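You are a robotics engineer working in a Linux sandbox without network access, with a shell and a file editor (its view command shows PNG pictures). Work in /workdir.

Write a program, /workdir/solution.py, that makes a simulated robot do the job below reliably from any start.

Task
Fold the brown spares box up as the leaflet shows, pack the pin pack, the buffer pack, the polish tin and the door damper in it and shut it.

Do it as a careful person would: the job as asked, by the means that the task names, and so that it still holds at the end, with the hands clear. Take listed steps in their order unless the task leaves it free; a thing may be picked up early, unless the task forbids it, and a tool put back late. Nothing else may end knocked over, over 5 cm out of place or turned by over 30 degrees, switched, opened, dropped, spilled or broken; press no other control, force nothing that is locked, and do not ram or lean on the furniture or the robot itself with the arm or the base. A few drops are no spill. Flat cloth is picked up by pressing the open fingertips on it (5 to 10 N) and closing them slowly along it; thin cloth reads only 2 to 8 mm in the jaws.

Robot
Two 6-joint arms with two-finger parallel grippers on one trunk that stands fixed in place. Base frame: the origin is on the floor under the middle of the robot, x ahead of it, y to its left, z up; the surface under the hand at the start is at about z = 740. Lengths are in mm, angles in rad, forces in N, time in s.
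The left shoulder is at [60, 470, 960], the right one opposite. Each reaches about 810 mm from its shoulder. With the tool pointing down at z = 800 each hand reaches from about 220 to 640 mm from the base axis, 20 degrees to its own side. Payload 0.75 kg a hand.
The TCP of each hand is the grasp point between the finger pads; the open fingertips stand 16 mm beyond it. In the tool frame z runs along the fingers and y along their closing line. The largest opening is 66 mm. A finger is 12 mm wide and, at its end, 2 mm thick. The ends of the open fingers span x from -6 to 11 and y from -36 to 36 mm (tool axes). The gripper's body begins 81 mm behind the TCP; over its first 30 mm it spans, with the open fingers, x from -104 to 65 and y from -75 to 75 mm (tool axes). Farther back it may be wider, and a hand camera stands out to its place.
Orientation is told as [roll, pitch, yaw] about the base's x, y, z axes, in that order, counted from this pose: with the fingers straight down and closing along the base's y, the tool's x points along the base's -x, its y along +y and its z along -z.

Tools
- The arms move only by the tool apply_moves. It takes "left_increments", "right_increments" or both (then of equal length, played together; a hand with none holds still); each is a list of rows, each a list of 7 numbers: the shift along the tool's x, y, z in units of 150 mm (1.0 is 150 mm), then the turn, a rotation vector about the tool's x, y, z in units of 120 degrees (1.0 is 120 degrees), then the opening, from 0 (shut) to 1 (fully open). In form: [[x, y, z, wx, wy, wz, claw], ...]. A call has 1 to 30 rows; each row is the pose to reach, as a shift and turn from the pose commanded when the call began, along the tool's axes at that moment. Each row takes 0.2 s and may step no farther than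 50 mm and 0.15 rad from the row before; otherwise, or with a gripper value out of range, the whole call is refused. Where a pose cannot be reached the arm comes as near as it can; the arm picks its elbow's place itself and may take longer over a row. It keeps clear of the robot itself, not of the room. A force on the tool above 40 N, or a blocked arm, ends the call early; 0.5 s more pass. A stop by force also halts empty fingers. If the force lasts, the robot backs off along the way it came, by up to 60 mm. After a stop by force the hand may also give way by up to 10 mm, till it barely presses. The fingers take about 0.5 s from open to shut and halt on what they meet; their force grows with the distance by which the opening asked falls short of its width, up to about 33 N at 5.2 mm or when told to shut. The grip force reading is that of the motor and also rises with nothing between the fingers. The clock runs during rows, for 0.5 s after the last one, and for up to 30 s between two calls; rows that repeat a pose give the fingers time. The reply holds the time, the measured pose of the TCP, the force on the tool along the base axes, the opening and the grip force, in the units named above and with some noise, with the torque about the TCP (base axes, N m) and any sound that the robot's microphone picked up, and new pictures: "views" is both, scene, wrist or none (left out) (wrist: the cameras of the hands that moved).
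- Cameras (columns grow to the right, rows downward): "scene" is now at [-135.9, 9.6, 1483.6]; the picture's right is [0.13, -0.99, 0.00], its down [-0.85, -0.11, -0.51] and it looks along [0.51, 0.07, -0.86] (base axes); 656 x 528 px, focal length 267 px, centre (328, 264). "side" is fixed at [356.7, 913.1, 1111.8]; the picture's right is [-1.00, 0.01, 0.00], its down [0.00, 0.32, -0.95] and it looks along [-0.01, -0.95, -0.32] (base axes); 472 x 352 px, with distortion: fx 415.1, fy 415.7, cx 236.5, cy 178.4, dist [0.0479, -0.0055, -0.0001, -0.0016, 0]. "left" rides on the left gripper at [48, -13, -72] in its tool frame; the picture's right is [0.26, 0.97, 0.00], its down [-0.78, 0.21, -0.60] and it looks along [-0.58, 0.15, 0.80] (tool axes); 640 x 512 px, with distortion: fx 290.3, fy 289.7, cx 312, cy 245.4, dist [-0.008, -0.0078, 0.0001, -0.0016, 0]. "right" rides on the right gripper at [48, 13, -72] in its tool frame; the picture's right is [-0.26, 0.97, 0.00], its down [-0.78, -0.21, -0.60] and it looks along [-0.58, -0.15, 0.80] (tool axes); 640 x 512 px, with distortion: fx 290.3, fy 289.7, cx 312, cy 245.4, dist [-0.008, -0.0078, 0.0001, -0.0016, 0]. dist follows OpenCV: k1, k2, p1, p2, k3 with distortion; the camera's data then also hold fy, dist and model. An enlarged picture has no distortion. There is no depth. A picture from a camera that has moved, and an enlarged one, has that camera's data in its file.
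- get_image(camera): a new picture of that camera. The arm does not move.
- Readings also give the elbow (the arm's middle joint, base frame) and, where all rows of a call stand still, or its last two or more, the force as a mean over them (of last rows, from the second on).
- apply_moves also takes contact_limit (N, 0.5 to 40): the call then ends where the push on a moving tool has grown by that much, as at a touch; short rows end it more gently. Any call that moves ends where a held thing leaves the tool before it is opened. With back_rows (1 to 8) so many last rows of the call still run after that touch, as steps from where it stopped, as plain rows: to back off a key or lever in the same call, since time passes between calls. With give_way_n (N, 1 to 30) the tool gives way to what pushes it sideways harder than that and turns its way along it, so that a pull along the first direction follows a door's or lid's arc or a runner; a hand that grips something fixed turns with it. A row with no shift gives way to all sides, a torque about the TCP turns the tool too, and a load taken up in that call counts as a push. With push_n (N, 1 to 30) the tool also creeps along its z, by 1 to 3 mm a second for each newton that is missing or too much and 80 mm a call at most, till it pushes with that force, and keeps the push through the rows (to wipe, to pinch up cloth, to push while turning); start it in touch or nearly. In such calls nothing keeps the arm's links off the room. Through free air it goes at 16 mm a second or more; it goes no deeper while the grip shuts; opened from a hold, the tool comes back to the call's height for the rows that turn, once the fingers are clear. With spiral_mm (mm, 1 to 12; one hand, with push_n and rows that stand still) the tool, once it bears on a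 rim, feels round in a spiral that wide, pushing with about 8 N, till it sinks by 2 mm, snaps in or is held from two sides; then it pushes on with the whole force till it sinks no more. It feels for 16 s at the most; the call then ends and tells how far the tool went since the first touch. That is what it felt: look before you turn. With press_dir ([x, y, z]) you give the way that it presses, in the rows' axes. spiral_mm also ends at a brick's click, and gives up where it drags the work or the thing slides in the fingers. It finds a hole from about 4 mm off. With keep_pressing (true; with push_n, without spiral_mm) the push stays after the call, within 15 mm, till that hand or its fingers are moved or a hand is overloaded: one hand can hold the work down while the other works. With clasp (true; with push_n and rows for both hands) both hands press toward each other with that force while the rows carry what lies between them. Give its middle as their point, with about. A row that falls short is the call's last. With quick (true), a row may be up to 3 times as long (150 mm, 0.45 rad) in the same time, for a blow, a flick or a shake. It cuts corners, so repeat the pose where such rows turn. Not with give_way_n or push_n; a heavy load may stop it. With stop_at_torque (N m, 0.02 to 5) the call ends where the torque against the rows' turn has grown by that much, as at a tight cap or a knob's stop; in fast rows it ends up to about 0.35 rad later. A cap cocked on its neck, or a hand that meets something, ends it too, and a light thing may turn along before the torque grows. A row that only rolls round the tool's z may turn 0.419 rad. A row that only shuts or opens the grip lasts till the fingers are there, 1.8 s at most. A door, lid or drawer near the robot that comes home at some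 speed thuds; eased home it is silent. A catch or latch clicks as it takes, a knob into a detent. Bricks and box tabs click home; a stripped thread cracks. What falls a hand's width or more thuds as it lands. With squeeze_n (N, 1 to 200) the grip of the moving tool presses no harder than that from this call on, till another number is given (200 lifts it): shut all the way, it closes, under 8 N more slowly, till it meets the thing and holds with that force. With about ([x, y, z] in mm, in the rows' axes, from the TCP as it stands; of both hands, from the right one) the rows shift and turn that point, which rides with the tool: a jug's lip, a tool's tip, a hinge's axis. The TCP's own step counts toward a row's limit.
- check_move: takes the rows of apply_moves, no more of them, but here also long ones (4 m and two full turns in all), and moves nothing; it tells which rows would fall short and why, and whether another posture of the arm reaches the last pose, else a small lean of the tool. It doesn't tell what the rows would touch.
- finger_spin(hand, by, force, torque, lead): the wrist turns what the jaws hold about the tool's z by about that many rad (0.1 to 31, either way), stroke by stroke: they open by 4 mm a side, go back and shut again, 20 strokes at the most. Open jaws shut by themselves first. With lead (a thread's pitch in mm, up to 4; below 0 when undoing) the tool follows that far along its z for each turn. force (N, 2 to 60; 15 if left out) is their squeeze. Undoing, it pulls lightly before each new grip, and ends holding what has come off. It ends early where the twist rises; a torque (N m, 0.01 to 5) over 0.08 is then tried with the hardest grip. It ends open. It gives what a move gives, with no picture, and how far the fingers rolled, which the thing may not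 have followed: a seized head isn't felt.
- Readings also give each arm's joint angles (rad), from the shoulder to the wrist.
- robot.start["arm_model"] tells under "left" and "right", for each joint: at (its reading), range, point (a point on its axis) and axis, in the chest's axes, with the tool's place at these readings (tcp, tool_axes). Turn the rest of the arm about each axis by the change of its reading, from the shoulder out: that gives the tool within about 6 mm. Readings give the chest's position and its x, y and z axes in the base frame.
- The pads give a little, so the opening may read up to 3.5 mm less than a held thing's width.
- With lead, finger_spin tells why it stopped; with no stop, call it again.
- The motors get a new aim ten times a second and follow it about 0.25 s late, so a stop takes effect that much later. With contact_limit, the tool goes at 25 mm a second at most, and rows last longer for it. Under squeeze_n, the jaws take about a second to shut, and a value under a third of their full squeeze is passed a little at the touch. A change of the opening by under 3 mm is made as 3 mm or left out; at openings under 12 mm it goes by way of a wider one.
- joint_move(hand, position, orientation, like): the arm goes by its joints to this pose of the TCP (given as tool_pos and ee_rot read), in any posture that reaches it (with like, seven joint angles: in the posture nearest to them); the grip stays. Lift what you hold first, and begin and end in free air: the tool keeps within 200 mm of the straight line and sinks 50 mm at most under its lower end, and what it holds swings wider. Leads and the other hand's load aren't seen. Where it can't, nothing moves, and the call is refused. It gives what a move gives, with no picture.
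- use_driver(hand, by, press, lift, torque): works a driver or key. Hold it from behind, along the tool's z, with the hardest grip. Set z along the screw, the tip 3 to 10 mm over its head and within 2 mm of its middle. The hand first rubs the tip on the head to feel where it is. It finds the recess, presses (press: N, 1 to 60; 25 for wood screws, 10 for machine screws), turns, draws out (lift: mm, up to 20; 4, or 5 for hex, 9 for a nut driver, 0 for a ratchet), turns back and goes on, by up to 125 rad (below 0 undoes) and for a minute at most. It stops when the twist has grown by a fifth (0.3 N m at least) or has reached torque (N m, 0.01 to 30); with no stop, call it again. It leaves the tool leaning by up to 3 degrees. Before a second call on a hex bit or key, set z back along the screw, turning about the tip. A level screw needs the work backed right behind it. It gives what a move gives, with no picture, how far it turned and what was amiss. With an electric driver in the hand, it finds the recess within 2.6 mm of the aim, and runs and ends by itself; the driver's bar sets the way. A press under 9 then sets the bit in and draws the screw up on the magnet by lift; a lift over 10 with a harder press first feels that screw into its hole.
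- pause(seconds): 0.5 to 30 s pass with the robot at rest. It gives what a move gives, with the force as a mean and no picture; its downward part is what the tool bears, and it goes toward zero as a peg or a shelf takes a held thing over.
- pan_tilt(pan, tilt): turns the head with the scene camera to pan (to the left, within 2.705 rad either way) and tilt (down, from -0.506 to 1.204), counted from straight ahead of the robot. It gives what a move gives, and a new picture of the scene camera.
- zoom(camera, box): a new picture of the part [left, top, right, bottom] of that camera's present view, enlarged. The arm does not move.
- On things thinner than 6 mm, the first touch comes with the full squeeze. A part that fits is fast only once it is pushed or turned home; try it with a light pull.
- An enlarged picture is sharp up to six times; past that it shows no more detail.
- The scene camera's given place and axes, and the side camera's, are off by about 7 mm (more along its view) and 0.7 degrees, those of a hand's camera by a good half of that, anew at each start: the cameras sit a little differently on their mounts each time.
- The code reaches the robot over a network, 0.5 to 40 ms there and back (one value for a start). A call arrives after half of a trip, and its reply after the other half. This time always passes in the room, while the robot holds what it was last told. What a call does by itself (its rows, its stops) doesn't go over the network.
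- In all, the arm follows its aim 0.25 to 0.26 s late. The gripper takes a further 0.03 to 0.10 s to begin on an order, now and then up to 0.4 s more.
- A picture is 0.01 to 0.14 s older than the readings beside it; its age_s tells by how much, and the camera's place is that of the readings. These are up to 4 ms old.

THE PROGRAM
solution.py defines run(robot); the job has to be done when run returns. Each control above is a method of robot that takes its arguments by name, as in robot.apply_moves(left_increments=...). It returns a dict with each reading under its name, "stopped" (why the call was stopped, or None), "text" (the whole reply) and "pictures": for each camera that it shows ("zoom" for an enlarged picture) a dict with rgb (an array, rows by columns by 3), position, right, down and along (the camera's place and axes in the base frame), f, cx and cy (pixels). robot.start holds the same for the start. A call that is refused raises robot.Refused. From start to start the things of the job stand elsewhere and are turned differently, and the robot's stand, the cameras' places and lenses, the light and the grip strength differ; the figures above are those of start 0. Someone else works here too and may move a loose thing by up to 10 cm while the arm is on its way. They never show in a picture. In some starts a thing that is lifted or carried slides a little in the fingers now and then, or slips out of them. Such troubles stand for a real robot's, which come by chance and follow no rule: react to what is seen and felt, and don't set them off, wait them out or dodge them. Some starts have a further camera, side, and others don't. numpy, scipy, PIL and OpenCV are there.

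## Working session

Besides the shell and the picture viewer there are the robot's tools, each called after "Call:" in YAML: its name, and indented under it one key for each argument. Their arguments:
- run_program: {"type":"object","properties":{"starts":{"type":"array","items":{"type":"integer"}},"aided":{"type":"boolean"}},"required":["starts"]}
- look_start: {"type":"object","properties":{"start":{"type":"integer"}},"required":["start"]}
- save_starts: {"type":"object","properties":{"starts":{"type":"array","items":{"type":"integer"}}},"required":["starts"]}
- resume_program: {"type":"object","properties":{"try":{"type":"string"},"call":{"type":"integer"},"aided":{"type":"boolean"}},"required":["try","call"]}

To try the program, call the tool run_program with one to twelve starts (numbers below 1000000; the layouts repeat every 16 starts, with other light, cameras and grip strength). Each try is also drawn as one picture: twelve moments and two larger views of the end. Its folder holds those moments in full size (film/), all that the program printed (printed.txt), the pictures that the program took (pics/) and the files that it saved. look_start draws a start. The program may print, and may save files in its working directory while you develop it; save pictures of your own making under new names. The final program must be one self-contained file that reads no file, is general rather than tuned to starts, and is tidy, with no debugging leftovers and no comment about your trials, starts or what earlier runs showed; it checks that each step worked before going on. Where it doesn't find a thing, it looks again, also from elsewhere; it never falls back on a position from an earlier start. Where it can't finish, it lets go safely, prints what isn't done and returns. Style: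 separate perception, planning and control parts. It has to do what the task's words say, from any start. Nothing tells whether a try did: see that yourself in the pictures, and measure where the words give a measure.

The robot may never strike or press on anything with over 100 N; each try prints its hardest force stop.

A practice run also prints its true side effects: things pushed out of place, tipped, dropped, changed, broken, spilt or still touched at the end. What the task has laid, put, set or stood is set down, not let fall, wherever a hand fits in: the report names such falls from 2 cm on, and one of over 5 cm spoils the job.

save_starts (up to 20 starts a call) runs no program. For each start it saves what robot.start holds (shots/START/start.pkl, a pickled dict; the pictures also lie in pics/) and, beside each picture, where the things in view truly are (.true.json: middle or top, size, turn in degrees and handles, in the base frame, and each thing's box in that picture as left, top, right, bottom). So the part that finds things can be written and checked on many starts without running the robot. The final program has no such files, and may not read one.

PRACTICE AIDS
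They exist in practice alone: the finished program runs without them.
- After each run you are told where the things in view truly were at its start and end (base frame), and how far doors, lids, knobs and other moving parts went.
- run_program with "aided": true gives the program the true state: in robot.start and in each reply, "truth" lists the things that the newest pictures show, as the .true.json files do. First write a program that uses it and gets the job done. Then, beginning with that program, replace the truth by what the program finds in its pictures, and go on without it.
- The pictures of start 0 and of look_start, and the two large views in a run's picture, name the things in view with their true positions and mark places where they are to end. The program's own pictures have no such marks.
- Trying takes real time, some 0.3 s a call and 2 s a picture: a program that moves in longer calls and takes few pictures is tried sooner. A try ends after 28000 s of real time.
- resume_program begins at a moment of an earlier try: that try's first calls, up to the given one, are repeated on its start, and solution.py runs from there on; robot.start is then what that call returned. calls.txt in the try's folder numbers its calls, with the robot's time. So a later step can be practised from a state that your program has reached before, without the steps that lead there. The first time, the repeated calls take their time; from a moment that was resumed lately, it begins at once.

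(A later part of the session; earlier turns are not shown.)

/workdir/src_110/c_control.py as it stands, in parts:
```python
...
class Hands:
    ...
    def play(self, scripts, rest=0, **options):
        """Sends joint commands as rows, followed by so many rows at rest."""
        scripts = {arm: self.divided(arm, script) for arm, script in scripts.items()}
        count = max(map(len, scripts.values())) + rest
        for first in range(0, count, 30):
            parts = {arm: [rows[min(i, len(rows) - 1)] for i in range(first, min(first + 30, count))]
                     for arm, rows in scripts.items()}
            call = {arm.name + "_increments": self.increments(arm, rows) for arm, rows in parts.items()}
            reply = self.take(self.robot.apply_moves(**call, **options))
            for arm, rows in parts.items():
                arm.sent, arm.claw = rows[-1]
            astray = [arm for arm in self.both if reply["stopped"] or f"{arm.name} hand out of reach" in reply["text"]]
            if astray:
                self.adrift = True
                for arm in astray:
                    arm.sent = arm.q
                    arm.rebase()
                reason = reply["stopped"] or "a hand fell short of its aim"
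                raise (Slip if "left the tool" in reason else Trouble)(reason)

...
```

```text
truly, at the start (base frame, mm): brown spares box middle [438.0, -248.0, 741.0], turned 162.0 degrees; pin pack middle [305.0, 23.0, 750.0], turned 34.0 degrees; brown spares box inside top [438.0, -249.0, 743.0], turned 162.0 degrees; buffer pack middle [573.0, 131.0, 749.0], turned -164.0 degrees; polish tin middle [444.0, 21.0, 749.0], turned 174.0 degrees; door damper middle [627.0, -144.0, 748.0], turned -61.0 degrees; brown spares box back wall middle [404.0, -350.0, 741.0], turned to -0.0 degrees (shut 90.0, open 0.0); brown spares box left side middle [554.0, -286.0, 741.0], turned to 0.0 degrees (shut 90.0, open 0.0); brown spares box front wall middle [472.0, -146.0, 741.0], turned to -0.0 degrees (shut 90.0, open 0.0); brown spares box right side middle [322.0, -209.0, 741.0], turned to 0.0 degrees (shut 90.0, open 0.0); brown spares box wall top middle [481.0, -119.0, 741.0], turned to -0.0 degrees (shut 90.0, open 0.0); brown spares box left back ear middle [520.0, -388.0, 741.0], turned to 0.0 degrees (shut 90.0, open 0.0); brown spares box right back ear middle [289.0, -311.0, 741.0], turned to 0.0 degrees (shut 90.0, open 0.0); brown spares box left front ear middle [588.0, -184.0, 741.0], turned to -0.0 degrees (shut 90.0, open 0.0); brown spares box inner wall middle [490.0, -92.0, 741.0], turned to -0.0 degrees (shut 90.0, open 0.0); brown spares box right front ear middle [356.0, -107.0, 741.0], turned to -0.0 degrees (shut 90.0, open 0.0)
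truly, at the end (base frame, mm): brown spares box middle [389.0, 50.0, 741.0], turned 180.0 degrees; pin pack middle [427.0, 69.0, 753.0], turned 90.0 degrees; brown spares box inside top [389.0, 48.0, 743.0], turned 180.0 degrees; buffer pack middle [356.0, 68.0, 752.0], turned -90.0 degrees; polish tin middle [426.0, 10.0, 752.0], turned 123.0 degrees; door damper middle [347.0, 13.0, 751.0], turned -180.0 degrees; brown spares box wall top middle [389.0, 128.0, 793.0], turned to 83.0 degrees (shut 90.0, open 0.0); brown spares box right front ear middle [322.0, 128.0, 767.0], turned to 89.6 degrees (shut 90.0, open 0.0); brown spares box front wall middle [389.0, 132.0, 767.0], turned to 89.5 degrees (shut 90.0, open 0.0); brown spares box inner wall middle [389.0, 125.0, 768.0], turned to 96.1 degrees (shut 90.0, open 0.0); brown spares box lid flap middle [389.0, 120.0, 765.0], turned to 85.2 degrees (shut 90.0, open 0.0); brown spares box left front ear middle [456.0, 128.0, 767.0], turned to 89.6 degrees (shut 90.0, open 0.0)
truly, parts that move: brown spares box back wall turns from 90 (shut) to 0 (open) degrees: -0 at the start, -0.4 to 90.5 on the way, 87.7 at the end; brown spares box left side turns from 90 (shut) to 0 (open) degrees: 0 at the start, 0 to 157 on the way, 90.2 at the end; brown spares box front wall turns from 90 (shut) to 0 (open) degrees: -0 at the start, -0 to 90.5 on the way, 89.5 at the end; brown spares box right side turns from 90 (shut) to 0 (open) degrees: 0 at the start, 0 to 157.8 on the way, 90 at the end; brown spares box wall top turns from 90 (shut) to 0 (open) degrees: -0 at the start, -0.3 to 98 on the way, 83 at the end; brown spares box left back ear turns from 90 (shut) to 0 (open) degrees: 0 at the start, -65.4 to 157.8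 on the way, 89.7 at the end; brown spares box right back ear turns from 90 (shut) to 0 (open) degrees: 0 at the start, -68.4 to 156.5 on the way, 89.5 at the end; brown spares box left front ear turns from 90 (shut) to 0 (open) degrees: -0 at the start, -65.4 to 144.1 on the way, 89.6 at the end
The box is folded, packed and shut.

start 244: the program ran to its end; ended at 1215 s after 716 calls; force stops 0; side effects: none; picture: runs/111_start244/film.png
truly, at the start (base frame, mm): brown spares box middle [395.0, -44.0, 741.0], turned 160.0 degrees; pin pack middle [475.0, 360.0, 750.0], turned 58.0 degrees; brown spares box inside top [394.0, -46.0, 743.0], turned 160.0 degrees; buffer pack middle [547.0, 159.0, 749.0], turned 21.0 degrees; polish tin middle [581.0, 347.0, 749.0], turned -162.0 degrees; door damper middle [348.0, 187.0, 748.0], turned -25.0 degrees; brown spares box right side middle [280.0, -2.0, 741.0], turned to 0.0 degrees (shut 90.0, open 0.0); brown spares box inner wall middle [451.0, 110.0, 741.0], turned to -0.0 degrees (shut 90.0, open 0.0); brown spares box right back ear middle [243.0, -102.0, 741.0], turned to 0.0 degrees (shut 90.0, open 0.0); brown spares box right front ear middle [317.0, 99.0, 741.0], turned to -0.0 degrees (shut 90.0, open 0.0); brown spares box wall top middle [442.0, 83.0, 741.0], turned to -0.0 degrees (shut 90.0, open 0.0); brown spares box back wall middle [357.0, -145.0, 741.0], turned to -0.0 degrees (shut 90.0, open 0.0); brown spares box front wall middle [432.0, 56.0, 741.0], turned to -0.0 degrees (shut 90.0, open 0.0); brown spares box right lid wing middle [216.0, -205.0, 741.0], turned to 0.0 degrees (shut 90.0, open 0.0); brown spares box lid middle [322.0, -241.0, 741.0], turned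 to -0.0 degrees (shut 90.0, open 0.0); brown spares box left side middle [509.0, -87.0, 741.0], turned to 0.0 degrees (shut 90.0, open 0.0)
truly, at the end (base frame, mm): brown spares box middle [383.0, 41.0, 741.0], turned 180.0 degrees; pin pack middle [422.0, 61.0, 753.0], turned 90.0 degrees; brown spares box inside top [383.0, 39.0, 743.0], turned 180.0 degrees; buffer pack middle [349.0, 62.0, 752.0], turned 90.0 degrees; polish tin middle [423.0, 0.0, 752.0], turned 123.0 degrees; door damper middle [357.0, 3.0, 751.0], turned 0.0 degrees; brown spares box wall top middle [384.0, 119.0, 793.0], turned to 83.3 degrees (shut 90.0, open 0.0); brown spares box front wall middle [384.0, 123.0, 767.0], turned to 89.5 degrees (shut 90.0, open 0.0); brown spares box right front ear middle [316.0, 120.0, 767.0], turned to 89.6 degrees (shut 90.0, open 0.0); brown spares box inner wall middle [384.0, 115.0, 768.0], turned to 95.8 degrees (shut 90.0, open 0.0); brown spares box lid flap middle [384.0, 111.0, 766.0], turned to 85.6 degrees (shut 90.0, open 0.0); brown spares box left front ear middle [451.0, 119.0, 767.0], turned to 89.6 degrees (shut 90.0, open 0.0)
truly, parts that move: brown spares box right side turns from 90 (shut) to 0 (open) degrees: 0 at the start, 0 to 157.2 on the way, 90 at the end; brown spares box inner wall turns from 90 (shut) to 0 (open) degrees: -0 at the start, -1.5 to 109.3 on the way, 95.8 at the end; brown spares box right back ear turns from 90 (shut) to 0 (open) degrees: 0 at the start, -66.5 to 159.4 on the way, 89.5 at the end; brown spares box right front ear turns from 90 (shut) to 0 (open) degrees: -0 at the start, -66.6 to 148.7 on the way, 89.6 at the end; brown spares box wall top turns from 90 (shut) to 0 (open) degrees: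 -0 at the start, -0.1 to 97.8 on the way, 83.3 at the end; brown spares box back wall turns from 90 (shut) to 0 (open) degrees: -0 at the start, -0.2 to 90.6 on the way, 87.7 at the end; brown spares box front wall turns from 90 (shut) to 0 (open) degrees: -0 at the start, -0 to 90.5 on the way, 89.5 at the end; brown spares box right lid wing turns from 90 (shut) to 0 (open) degrees: 0 at the start, 0 to 172 on the way, 101.7 at the end
The box is folded, packed and shut.

start 245: the program ran to its end; ended at 540 s after 303 calls; force stops 0; side effects: none; picture: runs/111_start245/film.png
truly, at the start (base frame, mm): brown spares box middle [416.0, -169.0, 741.0], turned -162.0 degrees; pin pack middle [567.0, 215.0, 750.0], turned -64.0 degrees; brown spares box inside top [416.0, -171.0, 743.0], turned -162.0 degrees; buffer pack middle [430.0, 109.0, 749.0], turned -111.0 degrees; polish tin middle [561.0, 129.0, 749.0], turned -4.0 degrees; door damper middle [598.0, 33.0, 748.0], turned -105.0 degrees; brown spares box inner wall middle [366.0, -12.0, 741.0], turned to -0.0 degrees (shut 90.0, open 0.0); brown spares box wall top middle [374.0, -39.0, 741.0], turned to -0.0 degrees (shut 90.0, open 0.0); brown spares box right front ear middle [267.0, -104.0, 741.0], turned to -0.0 degrees (shut 90.0, open 0.0); brown spares box front wall middle [383.0, -67.0, 741.0], turned to -0.0 degrees (shut 90.0, open 0.0); brown spares box right side middle [299.0, -206.0, 741.0], turned to 0.0 degrees (shut 90.0, open 0.0); brown spares box left front ear middle [499.0, -30.0, 741.0], turned to -0.0 degrees (shut 90.0, open 0.0); brown spares box right back ear middle [332.0, -308.0, 741.0], turned to 0.0 degrees (shut 90.0, open 0.0); brown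 spares box back wall middle [448.0, -271.0, 741.0], turned to -0.0 degrees (shut 90.0, open 0.0); brown spares box left side middle [532.0, -132.0, 741.0], turned to 0.0 degrees (shut 90.0, open 0.0)
truly, at the end (base frame, mm): brown spares box middle [372.0, -81.0, 742.0], turned 179.0 degrees; pin pack middle [567.0, 215.0, 750.0], turned -64.0 degrees; brown spares box inside top [372.0, -82.0, 743.0], turned 179.0 degrees; buffer pack middle [433.0, 213.0, 749.0], turned -34.0 degrees; polish tin middle [561.0, 129.0, 749.0], turned -4.0 degrees; door damper middle [598.0, 33.0, 748.0], turned -105.0 degrees; brown spares box lid flap middle [368.0, -388.0, 742.0], turned to 0.0 degrees (shut 90.0, open 0.0); brown spares box lid middle [370.0, -290.0, 741.0], turned to 0.0 degrees (shut 90.0, open 0.0); brown spares box right lid wing middle [258.0, -292.0, 742.0], turned to 0.0 degrees (shut 90.0, open 0.0); brown spares box left lid wing middle [481.0, -295.0, 742.0], turned to 0.0 degrees (shut 90.0, open 0.0); brown spares box back wall middle [371.0, -188.0, 742.0], turned to -0.0 degrees (shut 90.0, open 0.0); brown spares box right back ear middle [249.0, -186.0, 742.0], turned to 0.0 degrees (shut 90.0, open 0.0); brown spares box left back ear middle [493.0, -189.0, 742.0], turned to 0.1 degrees (shut 90.0, open 0.0)
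truly, parts that move: brown spares box inner wall turns from 90 (shut) to 0 (open) degrees: -0 at the start, -0 to 0.1 on the way, 0 at the end; brown spares box wall top turns from 90 (shut) to 0 (open) degrees: -0 at the start, -0.1 to -0 on the way, -0.1 at the end; brown spares box right front ear turns from 90 (shut) to 0 (open) degrees: -0 at the start, -0 to -0 on the way, 0 at the end; brown spares box front wall turns from 90 (shut) to 0 (open) degrees: -0 at the start, -0 to -0 on the way, 0 at the end; brown spares box right side turns from 90 (shut) to 0 (open) degrees: 0 at the start, 0 to 0 on the way, 0 at the end; brown spares box left front ear turns from 90 (shut) to 0 (open) degrees: -0 at the start, -0 to 0.1 on the way, 0.1 at the end; brown spares box right back ear turns from 90 (shut) to 0 (open) degrees: 0 at the start, 0 to 0 on the way, 0 at the end; brown spares box back wall turns from 90 (shut) to 0 (open) degrees: -0 at the start, -0 to -0 on the way, -0 at the end
Stopped: it did not work. Not done: fold the sides up, fold the ears in, roll the front wall in, fold the back wall up, pack the things, fold the flap and the wings in, shut the lid.

start 246: the program ran to its end; ended at 1228 s after 717 calls; force stops 0; side effects: none; picture: runs/111_start246/film.png
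truly, at the start (base frame, mm): brown spares box middle [442.0, -177.0, 741.0], turned -175.0 degrees; pin pack middle [330.0, 127.0, 750.0], turned -34.0 degrees; brown spares box inside top [442.0, -179.0, 743.0], turned -175.0 degrees; buffer pack middle [370.0, 229.0, 749.0], turned -3.0 degrees; polish tin middle [556.0, 228.0, 749.0], turned -139.0 degrees; door damper middle [444.0, 97.0, 748.0], turned -21.0 degrees; brown spares box right front ear middle [311.0, -80.0, 741.0], turned to -0.0 degrees (shut 90.0, open 0.0); brown spares box right side middle [320.0, -188.0, 741.0], turned to 0.0 degrees (shut 90.0, open 0.0); brown spares box front wall middle [433.0, -70.0, 741.0], turned to -0.0 degrees (shut 90.0, open 0.0); brown spares box wall top middle [431.0, -42.0, 741.0], turned to -0.0 degrees (shut 90.0, open 0.0); brown spares box inner wall middle [428.0, -13.0, 741.0], turned to -0.0 degrees (shut 90.0, open 0.0); brown spares box right back ear middle [330.0, -294.0, 741.0], turned to 0.0 degrees (shut 90.0, open 0.0); brown spares box back wall middle [451.0, -284.0, 741.0], turned to -0.0 degrees (shut 90.0, open 0.0); brown spares box left front ear middle [555.0, -60.0, 741.0], turned to -0.0 degrees (shut 90.0, open 0.0); brown spares box left side middle [564.0, -167.0, 741.0], turned to 0.0 degrees (shut 90.0, open 0.0); leaflet middle [688.0, -141.0, 873.0], turned -86.0 degrees
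truly, at the end (base frame, mm): brown spares box middle [385.0, 53.0, 741.0], turned 179.0 degrees; pin pack middle [421.0, 72.0, 753.0], turned -90.0 degrees; brown spares box inside top [385.0, 52.0, 743.0], turned 179.0 degrees; buffer pack middle [345.0, 75.0, 752.0], turned -91.0 degrees; polish tin middle [421.0, 12.0, 752.0], turned 161.0 degrees; door damper middle [358.0, 17.0, 751.0], turned -1.0 degrees; brown spares box wall top middle [386.0, 132.0, 793.0], turned to 83.1 degrees (shut 90.0, open 0.0); brown spares box right front ear middle [319.0, 132.0, 767.0], turned to 89.6 degrees (shut 90.0, open 0.0); brown spares box front wall middle [386.0, 135.0, 767.0], turned to 89.5 degrees (shut 90.0, open 0.0); brown spares box inner wall middle [386.0, 128.0, 768.0], turned to 96.1 degrees (shut 90.0, open 0.0); brown spares box lid flap middle [386.0, 123.0, 766.0], turned to 85.5 degrees (shut 90.0, open 0.0); brown spares box left front ear middle [453.0, 131.0, 767.0], turned to 89.6 degrees (shut 90.0, open 0.0)
truly, parts that move: brown spares box right front ear turns from 90 (shut) to 0 (open) degrees: -0 at the start, -69.1 to 151.7 on the way, 89.6 at the end; brown spares box right side turns from 90 (shut) to 0 (open) degrees: 0 at the start, 0 to 158 on the way, 90.1 at the end; brown spares box front wall turns from 90 (shut) to 0 (open) degrees: -0 at the start, -0 to 90.5 on the way, 89.5 at the end; brown spares box wall top turns from 90 (shut) to 0 (open) degrees: -0 at the start, -0.1 to 97.9 on the way, 83.1 at the end; brown spares box inner wall turns from 90 (shut) to 0 (open) degrees: -0 at the start, -1.6 to 108.6 on the way, 96.1 at the end; brown spares box right back ear turns from 90 (shut) to 0 (open) degrees: 0 at the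 start, -69 to 155.7 on the way, 89.5 at the end; brown spares box back wall turns from 90 (shut) to 0 (open) degrees: -0 at the start, -0.4 to 90.5 on the way, 87.7 at the end; brown spares box left front ear turns from 90 (shut) to 0 (open) degrees: -0 at the start, -73.7 to 145.4 on the way, 89.6 at the end
The box is folded, packed and shut.

start 247: the program ran to its end; ended at 1308 s after 752 calls; force stops 0; side effects: none; picture: runs/111_start247/film.png
truly, at the start (base frame, mm): brown spares box middle [332.0, -94.0, 741.0], turned 155.0 degrees; pin pack middle [526.0, 213.0, 750.0], turned -97.0 degrees; brown spares box inside top [331.0, -95.0, 743.0], turned 155.0 degrees; buffer pack middle [553.0, 88.0, 749.0], turned 89.0 degrees; polish tin middle [321.0, 257.0, 749.0], turned 172.0 degrees; door damper middle [534.0, 324.0, 748.0], turned -114.0 degrees; brown spares box front wall middle [377.0, 4.0, 741.0], turned to -0.0 degrees (shut 90.0, open 0.0); brown spares box wall top middle [389.0, 30.0, 741.0], turned to -0.0 degrees (shut 90.0, open 0.0); brown spares box right side middle [221.0, -42.0, 741.0], turned to 0.0 degrees (shut 90.0, open 0.0); brown spares box left side middle [443.0, -145.0, 741.0], turned to 0.0 degrees (shut 90.0, open 0.0); brown spares box back wall middle [287.0, -191.0, 741.0], turned to -0.0 degrees (shut 90.0, open 0.0); brown spares box inner wall middle [401.0, 56.0, 741.0], turned to -0.0 degrees (shut 90.0, open 0.0); brown spares box right front ear middle [266.0, 55.0, 741.0], turned to -0.0 degrees (shut 90.0, open 0.0); brown spares box left front ear middle [488.0, -47.0, 741.0], turned to -0.0 degrees (shut 90.0, open 0.0); brown spares box right back ear middle [176.0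, -139.0, 741.0], turned to 0.0 degrees (shut 90.0, open 0.0); brown spares box left back ear middle [398.0, -242.0, 741.0], turned to 0.0 degrees (shut 90.0, open 0.0)
truly, at the end (base frame, mm): brown spares box middle [387.0, 70.0, 741.0], turned 178.0 degrees; pin pack middle [426.0, 86.0, 753.0], turned -93.0 degrees; brown spares box inside top [387.0, 68.0, 743.0], turned 178.0 degrees; buffer pack middle [351.0, 97.0, 752.0], turned 87.0 degrees; polish tin middle [424.0, 25.0, 752.0], turned 125.0 degrees; door damper middle [346.0, 34.0, 751.0], turned 177.0 degrees; brown spares box wall top middle [390.0, 148.0, 793.0], turned to 82.7 degrees (shut 90.0, open 0.0); brown spares box right front ear middle [322.0, 151.0, 767.0], turned to 89.6 degrees (shut 90.0, open 0.0); brown spares box front wall middle [390.0, 152.0, 767.0], turned to 89.5 degrees (shut 90.0, open 0.0); brown spares box inner wall middle [389.0, 145.0, 768.0], turned to 96.4 degrees (shut 90.0, open 0.0); brown spares box lid flap middle [389.0, 140.0, 770.0], turned to 86.8 degrees (shut 90.0, open 0.0); brown spares box left front ear middle [457.0, 146.0, 767.0], turned to 89.6 degrees (shut 90.0, open 0.0)
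truly, parts that move: brown spares box front wall turns from 90 (shut) to 0 (open) degrees: -0 at the start, -0 to 90.5 on the way, 89.5 at the end; brown spares box wall top turns from 90 (shut) to 0 (open) degrees: -0 at the start, -0.1 to 98.3 on the way, 82.7 at the end; brown spares box right side turns from 90 (shut) to 0 (open) degrees: 0 at the start, 0 to 158.7 on the way, 90 at the end; brown spares box left side turns from 90 (shut) to 0 (open) degrees: 0 at the start, 0 to 158 on the way, 90 at the end; brown spares box back wall turns from 90 (shut) to 0 (open) degrees: -0 at the start, -0.4 to 90.6 on the way, 87.6 at the end; brown spares box inner wall turns from 90 (shut) to 0 (open) degrees: -0 at the start, -1.4 to 110.2 on the way, 96.4 at the end; brown spares box right front ear turns from 90 (shut) to 0 (open) degrees: -0 at the start, -71.4 to 146.5 on the way, 89.6 at the end; brown spares box left front ear turns from 90 (shut) to 0 (open) degrees: -0 at the start, -68.7 to 145.6 on the way, 89.6 at the end
The box is folded, packed and shut.

start 248: the program ran to its end; ended at 1356 s after 804 calls; force stops 0; side effects: none; picture: runs/111_start248/film.png
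truly, at the start (base frame, mm): brown spares box middle [430.0, -203.0, 741.0], turned -177.0 degrees; pin pack middle [457.0, 81.0, 750.0], turned 163.0 degrees; brown spares box inside top [430.0, -205.0, 743.0], turned -177.0 degrees; buffer pack middle [469.0, 183.0, 749.0], turned -78.0 degrees; polish tin middle [637.0, -112.0, 749.0], turned 63.0 degrees; door damper middle [536.0, 138.0, 748.0], turned 78.0 degrees; brown spares box inner wall middle [421.0, -39.0, 741.0], turned to -0.0 degrees (shut 90.0, open 0.0); brown spares box wall top middle [423.0, -67.0, 741.0], turned to -0.0 degrees (shut 90.0, open 0.0); brown spares box right front ear middle [302.0, -102.0, 741.0], turned to -0.0 degrees (shut 90.0, open 0.0); brown spares box front wall middle [424.0, -96.0, 741.0], turned to -0.0 degrees (shut 90.0, open 0.0); brown spares box right side middle [308.0, -210.0, 741.0], turned to 0.0 degrees (shut 90.0, open 0.0); brown spares box right back ear middle [314.0, -316.0, 741.0], turned to 0.0 degrees (shut 90.0, open 0.0); brown spares box left front ear middle [546.0, -89.0, 741.0], turned to -0.0 degrees (shut 90.0, open 0.0); brown spares box back wall middle [436.0, -310.0, 741.0], turned to -0.0 degrees (shut 90.0, open 0.0); brown spares box left side middle [552.0, -196.0, 741.0], turned to 0.0 degrees (shut 90.0, open 0.0); brown spares box right lid wing middle [330.0, -421.0, 741.0], turned to 0.0 degrees (shut 90.0, open 0.0)
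truly, at the end (base frame, mm): brown spares box middle [385.0, 49.0, 741.0], turned 180.0 degrees; pin pack middle [428.0, 69.0, 753.0], turned 179.0 degrees; brown spares box inside top [385.0, 47.0, 743.0], turned 180.0 degrees; buffer pack middle [349.0, 76.0, 752.0], turned -91.0 degrees; polish tin middle [425.0, 13.0, 752.0], turned 123.0 degrees; door damper middle [344.0, 11.0, 751.0], turned 180.0 degrees; brown spares box wall top middle [385.0, 127.0, 793.0], turned to 83.6 degrees (shut 90.0, open 0.0); brown spares box front wall middle [385.0, 130.0, 767.0], turned to 89.5 degrees (shut 90.0, open 0.0); brown spares box right front ear middle [318.0, 127.0, 767.0], turned to 89.6 degrees (shut 90.0, open 0.0); brown spares box inner wall middle [385.0, 123.0, 768.0], turned to 95.6 degrees (shut 90.0, open 0.0); brown spares box lid flap middle [385.0, 119.0, 765.0], turned to 85.0 degrees (shut 90.0, open 0.0); brown spares box left front ear middle [453.0, 127.0, 767.0], turned to 89.6 degrees (shut 90.0, open 0.0)
truly, parts that move: brown spares box inner wall turns from 90 (shut) to 0 (open) degrees: -0 at the start, -1.5 to 109.3 on the way, 95.6 at the end; brown spares box wall top turns from 90 (shut) to 0 (open) degrees: -0 at the start, -0.1 to 98.4 on the way, 83.6 at the end; brown spares box right front ear turns from 90 (shut) to 0 (open) degrees: -0 at the start, -49.6 to 146.7 on the way, 89.6 at the end; brown spares box front wall turns from 90 (shut) to 0 (open) degrees: -0 at the start, -0 to 90.6 on the way, 89.5 at the end; brown spares box right side turns from 90 (shut) to 0 (open) degrees: 0 at the start, 0 to 152.2 on the way, 90.3 at the end; brown spares box right back ear turns from 90 (shut) to 0 (open) degrees: 0 at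 the start, -49.5 to 159 on the way, 89.5 at the end; brown spares box left front ear turns from 90 (shut) to 0 (open) degrees: -0 at the start, -28.2 to 145.9 on the way, 89.6 at the end; brown spares box back wall turns from 90 (shut) to 0 (open) degrees: -0 at the start, -0.6 to 90.6 on the way, 87.7 at the end
The box is folded, packed and shut.

start 249: the program ran to its end; ended at 1573 s after 936 calls; force stops 0; side effects: none; picture: runs/111_start249/film.png
truly, at the start (base frame, mm): brown spares box middle [332.0, -210.0, 741.0], turned 175.0 degrees; pin pack middle [388.0, 84.0, 750.0], turned 62.0 degrees; brown spares box inside top [332.0, -212.0, 743.0], turned 175.0 degrees; buffer pack middle [498.0, 112.0, 749.0], turned -82.0 degrees; polish tin middle [290.0, 58.0, 749.0], turned 53.0 degrees; door damper middle [589.0, 139.0, 748.0], turned -64.0 degrees; brown spares box left side middle [454.0, -220.0, 741.0], turned to 0.0 degrees (shut 90.0, open 0.0); brown spares box front wall middle [341.0, -103.0, 741.0], turned to -0.0 degrees (shut 90.0, open 0.0); brown spares box left front ear middle [462.0, -113.0, 741.0], turned to -0.0 degrees (shut 90.0, open 0.0); brown spares box back wall middle [323.0, -317.0, 741.0], turned to -0.0 degrees (shut 90.0, open 0.0); brown spares box wall top middle [343.0, -75.0, 741.0], turned to -0.0 degrees (shut 90.0, open 0.0); brown spares box left back ear middle [445.0, -327.0, 741.0], turned to 0.0 degrees (shut 90.0, open 0.0); brown spares box inner wall middle [345.0, -46.0, 741.0], turned to -0.0 degrees (shut 90.0, open 0.0); brown spares box right side middle [210.0, -200.0, 741.0], turned to 0.0 degrees (shut 90.0, open 0.0); brown spares box right front ear middle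 [219.0, -93.0, 741.0], turned to -0.0 degrees (shut 90.0, open 0.0); brown spares box right back ear middle [202.0, -307.0, 741.0], turned to 0.0 degrees (shut 90.0, open 0.0)
truly, at the end (base frame, mm): brown spares box middle [382.0, 58.0, 741.0], turned -180.0 degrees; pin pack middle [422.0, 86.0, 753.0], turned 90.0 degrees; brown spares box inside top [382.0, 57.0, 743.0], turned -180.0 degrees; buffer pack middle [347.0, 83.0, 752.0], turned -90.0 degrees; polish tin middle [422.0, 21.0, 752.0], turned 19.0 degrees; door damper middle [360.0, 19.0, 751.0], turned 0.0 degrees; brown spares box wall top middle [382.0, 137.0, 793.0], turned to 82.1 degrees (shut 90.0, open 0.0); brown spares box right front ear middle [314.0, 136.0, 767.0], turned to 89.6 degrees (shut 90.0, open 0.0); brown spares box front wall middle [382.0, 140.0, 767.0], turned to 89.5 degrees (shut 90.0, open 0.0); brown spares box inner wall middle [382.0, 133.0, 768.0], turned to 97.0 degrees (shut 90.0, open 0.0); brown spares box lid flap middle [382.0, 129.0, 765.0], turned to 85.0 degrees (shut 90.0, open 0.0); brown spares box left front ear middle [449.0, 137.0, 767.0], turned to 89.6 degrees (shut 90.0, open 0.0)
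truly, parts that move: brown spares box left side turns from 90 (shut) to 0 (open) degrees: 0 at the start, 0 to 148.1 on the way, 89.1 at the end; brown spares box front wall turns from 90 (shut) to 0 (open) degrees: -0 at the start, -0 to 90.7 on the way, 89.5 at the end; brown spares box left front ear turns from 90 (shut) to 0 (open) degrees: -0 at the start, -33.3 to 143.3 on the way, 89.6 at the end; brown spares box back wall turns from 90 (shut) to 0 (open) degrees: -0 at the start, -0.5 to 91 on the way, 87.7 at the end; brown spares box wall top turns from 90 (shut) to 0 (open) degrees: -0 at the start, -0.1 to 97.6 on the way, 82.1 at the end; brown spares box left back ear turns from 90 (shut) to 0 (open) degrees: 0 at the start, -33.3 to 161 on the way, 89.6 at the end; brown spares box inner wall turns from 90 (shut) to 0 (open) degrees: -0 at the start, -1.4 to 109.3 on the way, 97 at the end; brown spares box right side turns from 90 (shut) to 0 (open) degrees: 0 at the start, 0 to 156.8 on the way, 90.1 at the end
The box is folded, packed and shut.

start 250: the program ran to its end; ended at 1363 s after 799 calls; force stops 1, the hardest at 40 N; side effects: none; picture: runs/111_start250/film.png
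truly, at the start (base frame, mm): brown spares box middle [448.0, -102.0, 741.0], turned 157.0 degrees; pin pack middle [287.0, 77.0, 750.0], turned 81.0 degrees; brown spares box inside top [447.0, -103.0, 743.0], turned 157.0 degrees; buffer pack middle [431.0, 196.0, 749.0], turned 69.0 degrees; polish tin middle [577.0, 321.0, 749.0], turned 71.0 degrees; door damper middle [509.0, 244.0, 748.0], turned -96.0 degrees; brown spares box right side middle [335.0, -55.0, 741.0], turned to 0.0 degrees (shut 90.0, open 0.0); brown spares box right back ear middle [294.0, -154.0, 741.0], turned to 0.0 degrees (shut 90.0, open 0.0); brown spares box back wall middle [407.0, -201.0, 741.0], turned to -0.0 degrees (shut 90.0, open 0.0); brown spares box right front ear middle [377.0, 44.0, 741.0], turned to -0.0 degrees (shut 90.0, open 0.0); brown spares box right lid wing middle [263.0, -255.0, 741.0], turned to 0.0 degrees (shut 90.0, open 0.0); brown spares box front wall middle [489.0, -3.0, 741.0], turned to -0.0 degrees (shut 90.0, open 0.0); brown spares box lid middle [368.0, -295.0, 741.0], turned to 0.0 degrees (shut 90.0, open 0.0); brown spares box wall top middle [500.0, 24.0, 741.0], turned to -0.0 degrees (shut 90.0, open 0.0); brown spares box left side middle [561.0, -149.0, 741.0], turned to 0.0 degrees (shut 90.0, open 0.0); brown spares box left back ear middle [520.0, -247.0, 741.0], turned to 0.0 degrees (shut 90.0, open 0.0)
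truly, at the end (base frame, mm): brown spares box middle [384.0, 126.0, 741.0], turned -180.0 degrees; pin pack middle [425.0, 148.0, 753.0], turned 90.0 degrees; brown spares box inside top [384.0, 124.0, 743.0], turned -180.0 degrees; buffer pack middle [346.0, 150.0, 752.0], turned 90.0 degrees; polish tin middle [422.0, 87.0, 752.0], turned -5.0 degrees; door damper middle [344.0, 90.0, 751.0], turned -180.0 degrees; brown spares box wall top middle [384.0, 204.0, 793.0], turned to 82.9 degrees (shut 90.0, open 0.0); brown spares box right front ear middle [317.0, 204.0, 767.0], turned to 89.6 degrees (shut 90.0, open 0.0); brown spares box front wall middle [384.0, 208.0, 767.0], turned to 89.5 degrees (shut 90.0, open 0.0); brown spares box inner wall middle [384.0, 201.0, 768.0], turned to 96.2 degrees (shut 90.0, open 0.0); brown spares box left front ear middle [452.0, 204.0, 768.0], turned to 89.6 degrees (shut 90.0, open 0.0); brown spares box lid flap middle [384.0, -171.0, 772.0], turned to 53.0 degrees (shut 90.0, open 0.0); brown spares box right side middle [287.0, 126.0, 767.0], turned to 90.0 degrees (shut 90.0, open 0.0); brown spares box left side middle [481.0, 126.0, 767.0], turned to 88.9 degrees (shut 90.0, open 0.0)
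truly, parts that move: brown spares box right side turns from 90 (shut) to 0 (open) degrees: 0 at the start, 0 to 155.5 on the way, 90 at the end; brown spares box right back ear turns from 90 (shut) to 0 (open) degrees: 0 at the start, -60.8 to 157 on the way, 91 at the end; brown spares box back wall turns from 90 (shut) to 0 (open) degrees: -0 at the start, -1.8 to 82.4 on the way, 1.2 at the end; brown spares box right front ear turns from 90 (shut) to 0 (open) degrees: -0 at the start, -60.8 to 148.8 on the way, 89.6 at the end; brown spares box right lid wing turns from 90 (shut) to 0 (open) degrees: 0 at the start, 0 to 0.1 on the way, 0.1 at the end; brown spares box front wall turns from 90 (shut) to 0 (open) degrees: -0 at the start, -0 to 90.6 on the way, 89.5 at the end; brown spares box lid turns from 90 (shut) to 0 (open) degrees: 0 at the start, 0 to 30.1 on the way, 3.1 at the end; brown spares box wall top turns from 90 (shut) to 0 (open) degrees: -0 at the start, -0.1 to 98.3 on the way, 82.9 at the end
Stopped: it did not work. Not done: fold the flap and the wings in, shut the lid.

start 251: the program ran to its end; ended at 1188 s after 694 calls; force stops 0; side effects: none; picture: runs/111_start251/film.png
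truly, at the start (base frame, mm): brown spares box middle [359.0, 10.0, 741.0], turned 178.0 degrees; pin pack middle [294.0, 256.0, 750.0], turned 78.0 degrees; brown spares box inside top [359.0, 9.0, 743.0], turned 178.0 degrees; buffer pack middle [474.0, 258.0, 749.0], turned 151.0 degrees; polish tin middle [575.0, 207.0, 749.0], turned -77.0 degrees; door damper middle [378.0, 284.0, 748.0], turned -62.0 degrees; brown spares box right side middle [237.0, 14.0, 741.0], turned to 0.0 degrees (shut 90.0, open 0.0); brown spares box right back ear middle [234.0, -93.0, 741.0], turned to 0.0 degrees (shut 90.0, open 0.0); brown spares box back wall middle [356.0, -97.0, 741.0], turned to -0.0 degrees (shut 90.0, open 0.0); brown spares box right front ear middle [240.0, 121.0, 741.0], turned to -0.0 degrees (shut 90.0, open 0.0); brown spares box front wall middle [362.0, 118.0, 741.0], turned to -0.0 degrees (shut 90.0, open 0.0); brown spares box wall top middle [363.0, 146.0, 741.0], turned to -0.0 degrees (shut 90.0, open 0.0); brown spares box inner wall middle [363.0, 175.0, 741.0], turned to -0.0 degrees (shut 90.0, open 0.0); brown spares box left side middle [481.0, 7.0, 741.0], turned to 0.0 degrees (shut 90.0, open 0.0); brown spares box right lid wing middle [241.0, -199.0, 741.0], turned to 0.0 degrees (shut 90.0, open 0.0); brown spares box lid middle [353.0, -199.0, 741.0], turned to 0.0 degrees (shut 90.0, open 0.0)
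truly, at the end (base frame, mm): brown spares box middle [381.0, 50.0, 741.0], turned -180.0 degrees; pin pack middle [421.0, 70.0, 753.0], turned 90.0 degrees; brown spares box inside top [381.0, 49.0, 743.0], turned -180.0 degrees; buffer pack middle [345.0, 75.0, 752.0], turned 90.0 degrees; polish tin middle [422.0, 15.0, 752.0], turned -120.0 degrees; door damper middle [359.0, 10.0, 751.0], turned 1.0 degrees; brown spares box wall top middle [381.0, 129.0, 793.0], turned to 82.2 degrees (shut 90.0, open 0.0); brown spares box right front ear middle [313.0, 129.0, 767.0], turned to 89.6 degrees (shut 90.0, open 0.0); brown spares box front wall middle [381.0, 132.0, 767.0], turned to 89.5 degrees (shut 90.0, open 0.0); brown spares box inner wall middle [381.0, 125.0, 768.0], turned to 97.0 degrees (shut 90.0, open 0.0); brown spares box lid flap middle [381.0, 121.0, 766.0], turned to 85.4 degrees (shut 90.0, open 0.0); brown spares box left front ear middle [448.0, 129.0, 767.0], turned to 89.6 degrees (shut 90.0, open 0.0)
truly, parts that move: brown spares box right side turns from 90 (shut) to 0 (open) degrees: 0 at the start, 0 to 156.7 on the way, 90 at the end; brown spares box right back ear turns from 90 (shut) to 0 (open) degrees: 0 at the start, -65 to 160.2 on the way, 89.8 at the end; brown spares box back wall turns from 90 (shut) to 0 (open) degrees: -0 at the start, -0.1 to 91.2 on the way, 87.7 at the end; brown spares box right front ear turns from 90 (shut) to 0 (open) degrees: -0 at the start, -65 to 151.8 on the way, 89.6 at the end; brown spares box front wall turns from 90 (shut) to 0 (open) degrees: -0 at the start, -0 to 90.6 on the way, 89.5 at the end; brown spares box wall top turns from 90 (shut) to 0 (open) degrees: -0 at the start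, -0.1 to 97.9 on the way, 82.2 at the end; brown spares box inner wall turns from 90 (shut) to 0 (open) degrees: -0 at the start, -0.2 to 109.5 on the way, 97 at the end; brown spares box left side turns from 90 (shut) to 0 (open) degrees: 0 at the start, 0 to 149.3 on the way, 89.9 at the end
The box is folded, packed and shut.
```

```bash
cd /workdir; ls runs/111_start245 runs/111_start245/pics | head -100; cat runs/111_start245/calls.txt | awk '{printf "%s %s %s | ", $1,$2,$4} END {print ""}' | sed 's/apply_moves/m/g' | fold -w 220
```

```text
runs/111_start245:
calls.txt
film
film.png
pics
printed.txt
solution.py

runs/111_start245/pics:
000_left.json
000_left.png
000_right.json
000_right.png
000_scene.json
000_scene.png
000_side.json
000_side.png
004_scene.json
004_scene.png
005_zoom.json
005_zoom.png
006_zoom.json
006_zoom.png
011_left.json
011_left.png
015_left.json
015_left.png
019_left.json
019_left.png
023_left.json
023_left.png
026_left.json
026_left.png
030_left.json
030_left.png
034_left.json
034_left.png
037_left.json
037_left.png
043_right.json
043_right.png
046_right.json
046_right.png
050_right.json
050_right.png
053_right.json
053_right.png
057_right.json
057_right.png
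061_right.json
061_right.png
065_right.json
065_right.png
070_right.json
070_right.png
074_zoom.json
074_zoom.png
075_zoom.json
075_zoom.png
077_zoom.json
077_zoom.png
078_zoom.json
078_zoom.png
079_zoom.json
079_zoom.png
083_left.json
083_left.png
103_zoom.json
103_zoom.png
104_zoom.json
104_zoom.png
106_zoom.json
106_zoom.png
119_zoom.json
119_zoom.png
120_zoom.json
120_zoom.png
121_zoom.json
121_zoom.png
122_zoom.json
122_zoom.png
125_zoom.json
125_zoom.png
138_zoom.json
138_zoom.png
139_zoom.json
139_zoom.png
142_zoom.json
142_zoom.png
180_zoom.json
180_zoom.png
181_zoom.json
181_zoom.png
184_zoom.json
184_zoom.png
223_zoom.json
223_zoom.png
224_zoom.json
224_zoom.png
226_zoom.json
1 3.0 m | 2 3.8 joint_move | 3 4.5 joint_move | 4 5.7 pan_tilt | 5 5.7 zoom | 6 6.3 zoom | 7 13.1 m | 8 15.2 m | 9 16.1 m | 10 16.1 get_image | 11 18.9 m | 12 20.0 m | 13 20.0 get_image | 14 23.0 m | 15 24.1 m | 16 24.1 
get_image | 17 28.2 m | 18 29.3 m | 19 29.3 get_image | 20 31.9 m | 21 32.8 m | 22 32.8 get_image | 23 36.9 m | 24 37.9 m | 25 37.9 get_image | 26 40.8 m | 27 42.0 m | 28 42.0 get_image | 29 44.9 m | 30 46.0 m | 31 46.0 
get_image | 32 50.4 m | 33 55.4 m | 34 56.3 m | 35 56.3 get_image | 36 58.4 m | 37 59.3 m | 38 59.3 get_image | 39 63.5 m | 40 64.4 m | 41 64.4 get_image | 42 67.6 m | 43 68.5 m | 44 68.5 get_image | 45 71.7 m | 46 72.6 
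m | 47 72.6 get_image | 48 75.8 m | 49 76.7 m | 50 76.7 get_image | 51 81.7 m | 52 82.6 m | 53 82.6 get_image | 54 89.2 m | 55 92.5 m | 56 93.4 m | 57 93.4 get_image | 58 100.0 m | 59 103.0 m | 60 103.0 zoom | 61 114.3 z
oom | 62 114.5 zoom | 63 114.6 zoom | 64 115.2 zoom | 65 122.6 m | 66 123.7 m | 67 123.7 get_image | 68 125.2 m | 69 125.9 m | 70 127.5 m | 71 128.2 m | 72 128.9 m | 73 129.7 m | 74 131.3 m | 75 132.3 pause | 76 133.3 pa
use | 77 138.1 m | 78 139.4 m | 79 140.7 m | 80 142.0 m | 81 143.5 m | 82 144.4 m | 83 146.8 m | 84 146.8 zoom | 85 147.1 zoom | 86 151.3 m | 87 151.3 zoom | 88 152.6 m | 89 153.3 m | 90 154.1 m | 91 156.0 m | 92 157.2 m
 | 93 158.3 m | 94 163.7 m | 95 164.8 m | 96 166.5 m | 97 169.3 m | 98 169.3 zoom | 99 169.5 zoom | 100 170.2 zoom | 101 170.6 zoom | 102 174.1 m | 103 174.1 zoom | 104 175.4 m | 105 177.1 m | 106 178.2 m | 107 179.3 m |
 108 180.5 m | 109 181.6 m | 110 182.7 m | 111 185.0 m | 112 186.2 m | 113 187.9 m | 114 190.8 m | 115 190.8 zoom | 116 191.2 zoom | 117 195.3 m | 118 195.3 zoom | 119 196.7 m | 120 198.4 m | 121 199.5 m | 122 200.6 m | 
123 201.7 m | 124 206.6 m | 125 208.1 m | 126 208.8 m | 127 209.5 m | 128 211.6 m | 129 212.8 m | 130 213.9 m | 131 216.2 m | 132 219.7 m | 133 221.0 m | 134 223.4 m | 135 224.1 m | 136 224.9 m | 137 225.8 m | 138 226.5 
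m | 139 228.7 m | 140 229.8 m | 141 230.9 m | 142 233.2 m | 143 237.9 m | 144 239.8 m | 145 241.8 m | 146 248.3 pause | 147 251.4 m | 148 252.9 m | 149 254.3 m | 150 256.3 m | 151 260.4 m | 152 260.4 zoom | 153 261.1 zoo
m | 154 265.4 m | 155 265.4 zoom | 156 266.7 m | 157 268.4 m | 158 269.5 m | 159 270.6 m | 160 271.7 m | 161 275.9 m | 162 277.5 m | 163 278.2 m | 164 278.9 m | 165 279.6 m | 166 280.4 m | 167 282.7 m | 168 283.8 m | 169
 286.1 m | 170 289.6 m | 171 291.0 m | 172 293.1 m | 173 293.8 m | 174 294.5 m | 175 295.2 m | 176 295.9 m | 177 298.1 m | 178 299.2 m | 179 300.3 m | 180 302.8 m | 181 307.4 m | 182 309.1 m | 183 311.0 m | 184 317.5 pau
se | 185 320.7 m | 186 322.2 m | 187 323.5 m | 188 325.4 m | 189 329.8 m | 190 329.8 zoom | 191 330.5 zoom | 192 335.1 m | 193 335.1 zoom | 194 336.3 m | 195 338.1 m | 196 339.2 m | 197 344.0 m | 198 345.6 m | 199 346.4 
m | 200 347.1 m | 201 349.2 m | 202 350.3 m | 203 351.4 m | 204 353.8 m | 205 357.3 m | 206 358.6 m | 207 360.7 m | 208 361.4 m | 209 363.6 m | 210 364.7 m | 211 365.8 m | 212 368.1 m | 213 372.6 m | 214 374.6 m | 215 37
6.5 m | 216 383.0 pause | 217 386.1 m | 218 387.6 m | 219 389.2 m | 220 391.1 m | 221 395.2 m | 222 395.2 zoom | 223 395.8 zoom | 224 400.2 m | 225 400.2 zoom | 226 401.4 m | 227 402.1 m | 228 402.8 m | 229 403.5 m | 230
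 404.3 m | 231 406.0 m | 232 407.1 m | 233 408.2 m | 234 409.3 m | 235 410.4 m | 236 415.3 m | 237 416.8 m | 238 417.5 m | 239 418.2 m | 240 418.9 m | 241 419.9 m | 242 422.0 m | 243 423.1 m | 244 424.2 m | 245 426.5 m |
 246 430.1 m | 247 431.4 m | 248 433.5 m | 249 434.2 m | 250 435.0 m | 251 435.8 m | 252 436.5 m | 253 438.6 m | 254 439.7 m | 255 440.8 m | 256 443.1 m | 257 447.3 m | 258 448.8 m | 259 450.7 m | 260 457.2 pause | 261 4
60.4 m | 262 462.1 m | 263 463.4 m | 264 465.1 m | 265 469.4 m | 266 469.4 zoom | 267 470.2 zoom | 268 474.7 m | 269 474.7 zoom | 270 476.0 m | 271 477.7 m | 272 478.8 m | 273 483.7 m | 274 485.2 m | 275 485.9 m | 276 48
6.6 m | 277 487.3 m | 278 488.1 m | 279 490.4 m | 280 491.5 m | 281 492.6 m | 282 494.9 m | 283 498.4 m | 284 499.8 m | 285 501.9 m | 286 502.8 m | 287 503.5 m | 288 504.2 m | 289 504.9 m | 290 507.3 m | 291 508.4 m | 29
2 510.9 m | 293 515.5 m | 294 517.4 m | 295 519.3 m | 296 525.8 pause | 297 528.9 m | 298 530.4 m | 299 531.9 m | 300 533.9 m | 301 538.1 m | 302 538.1 zoom | 303 539.5 m | 
```

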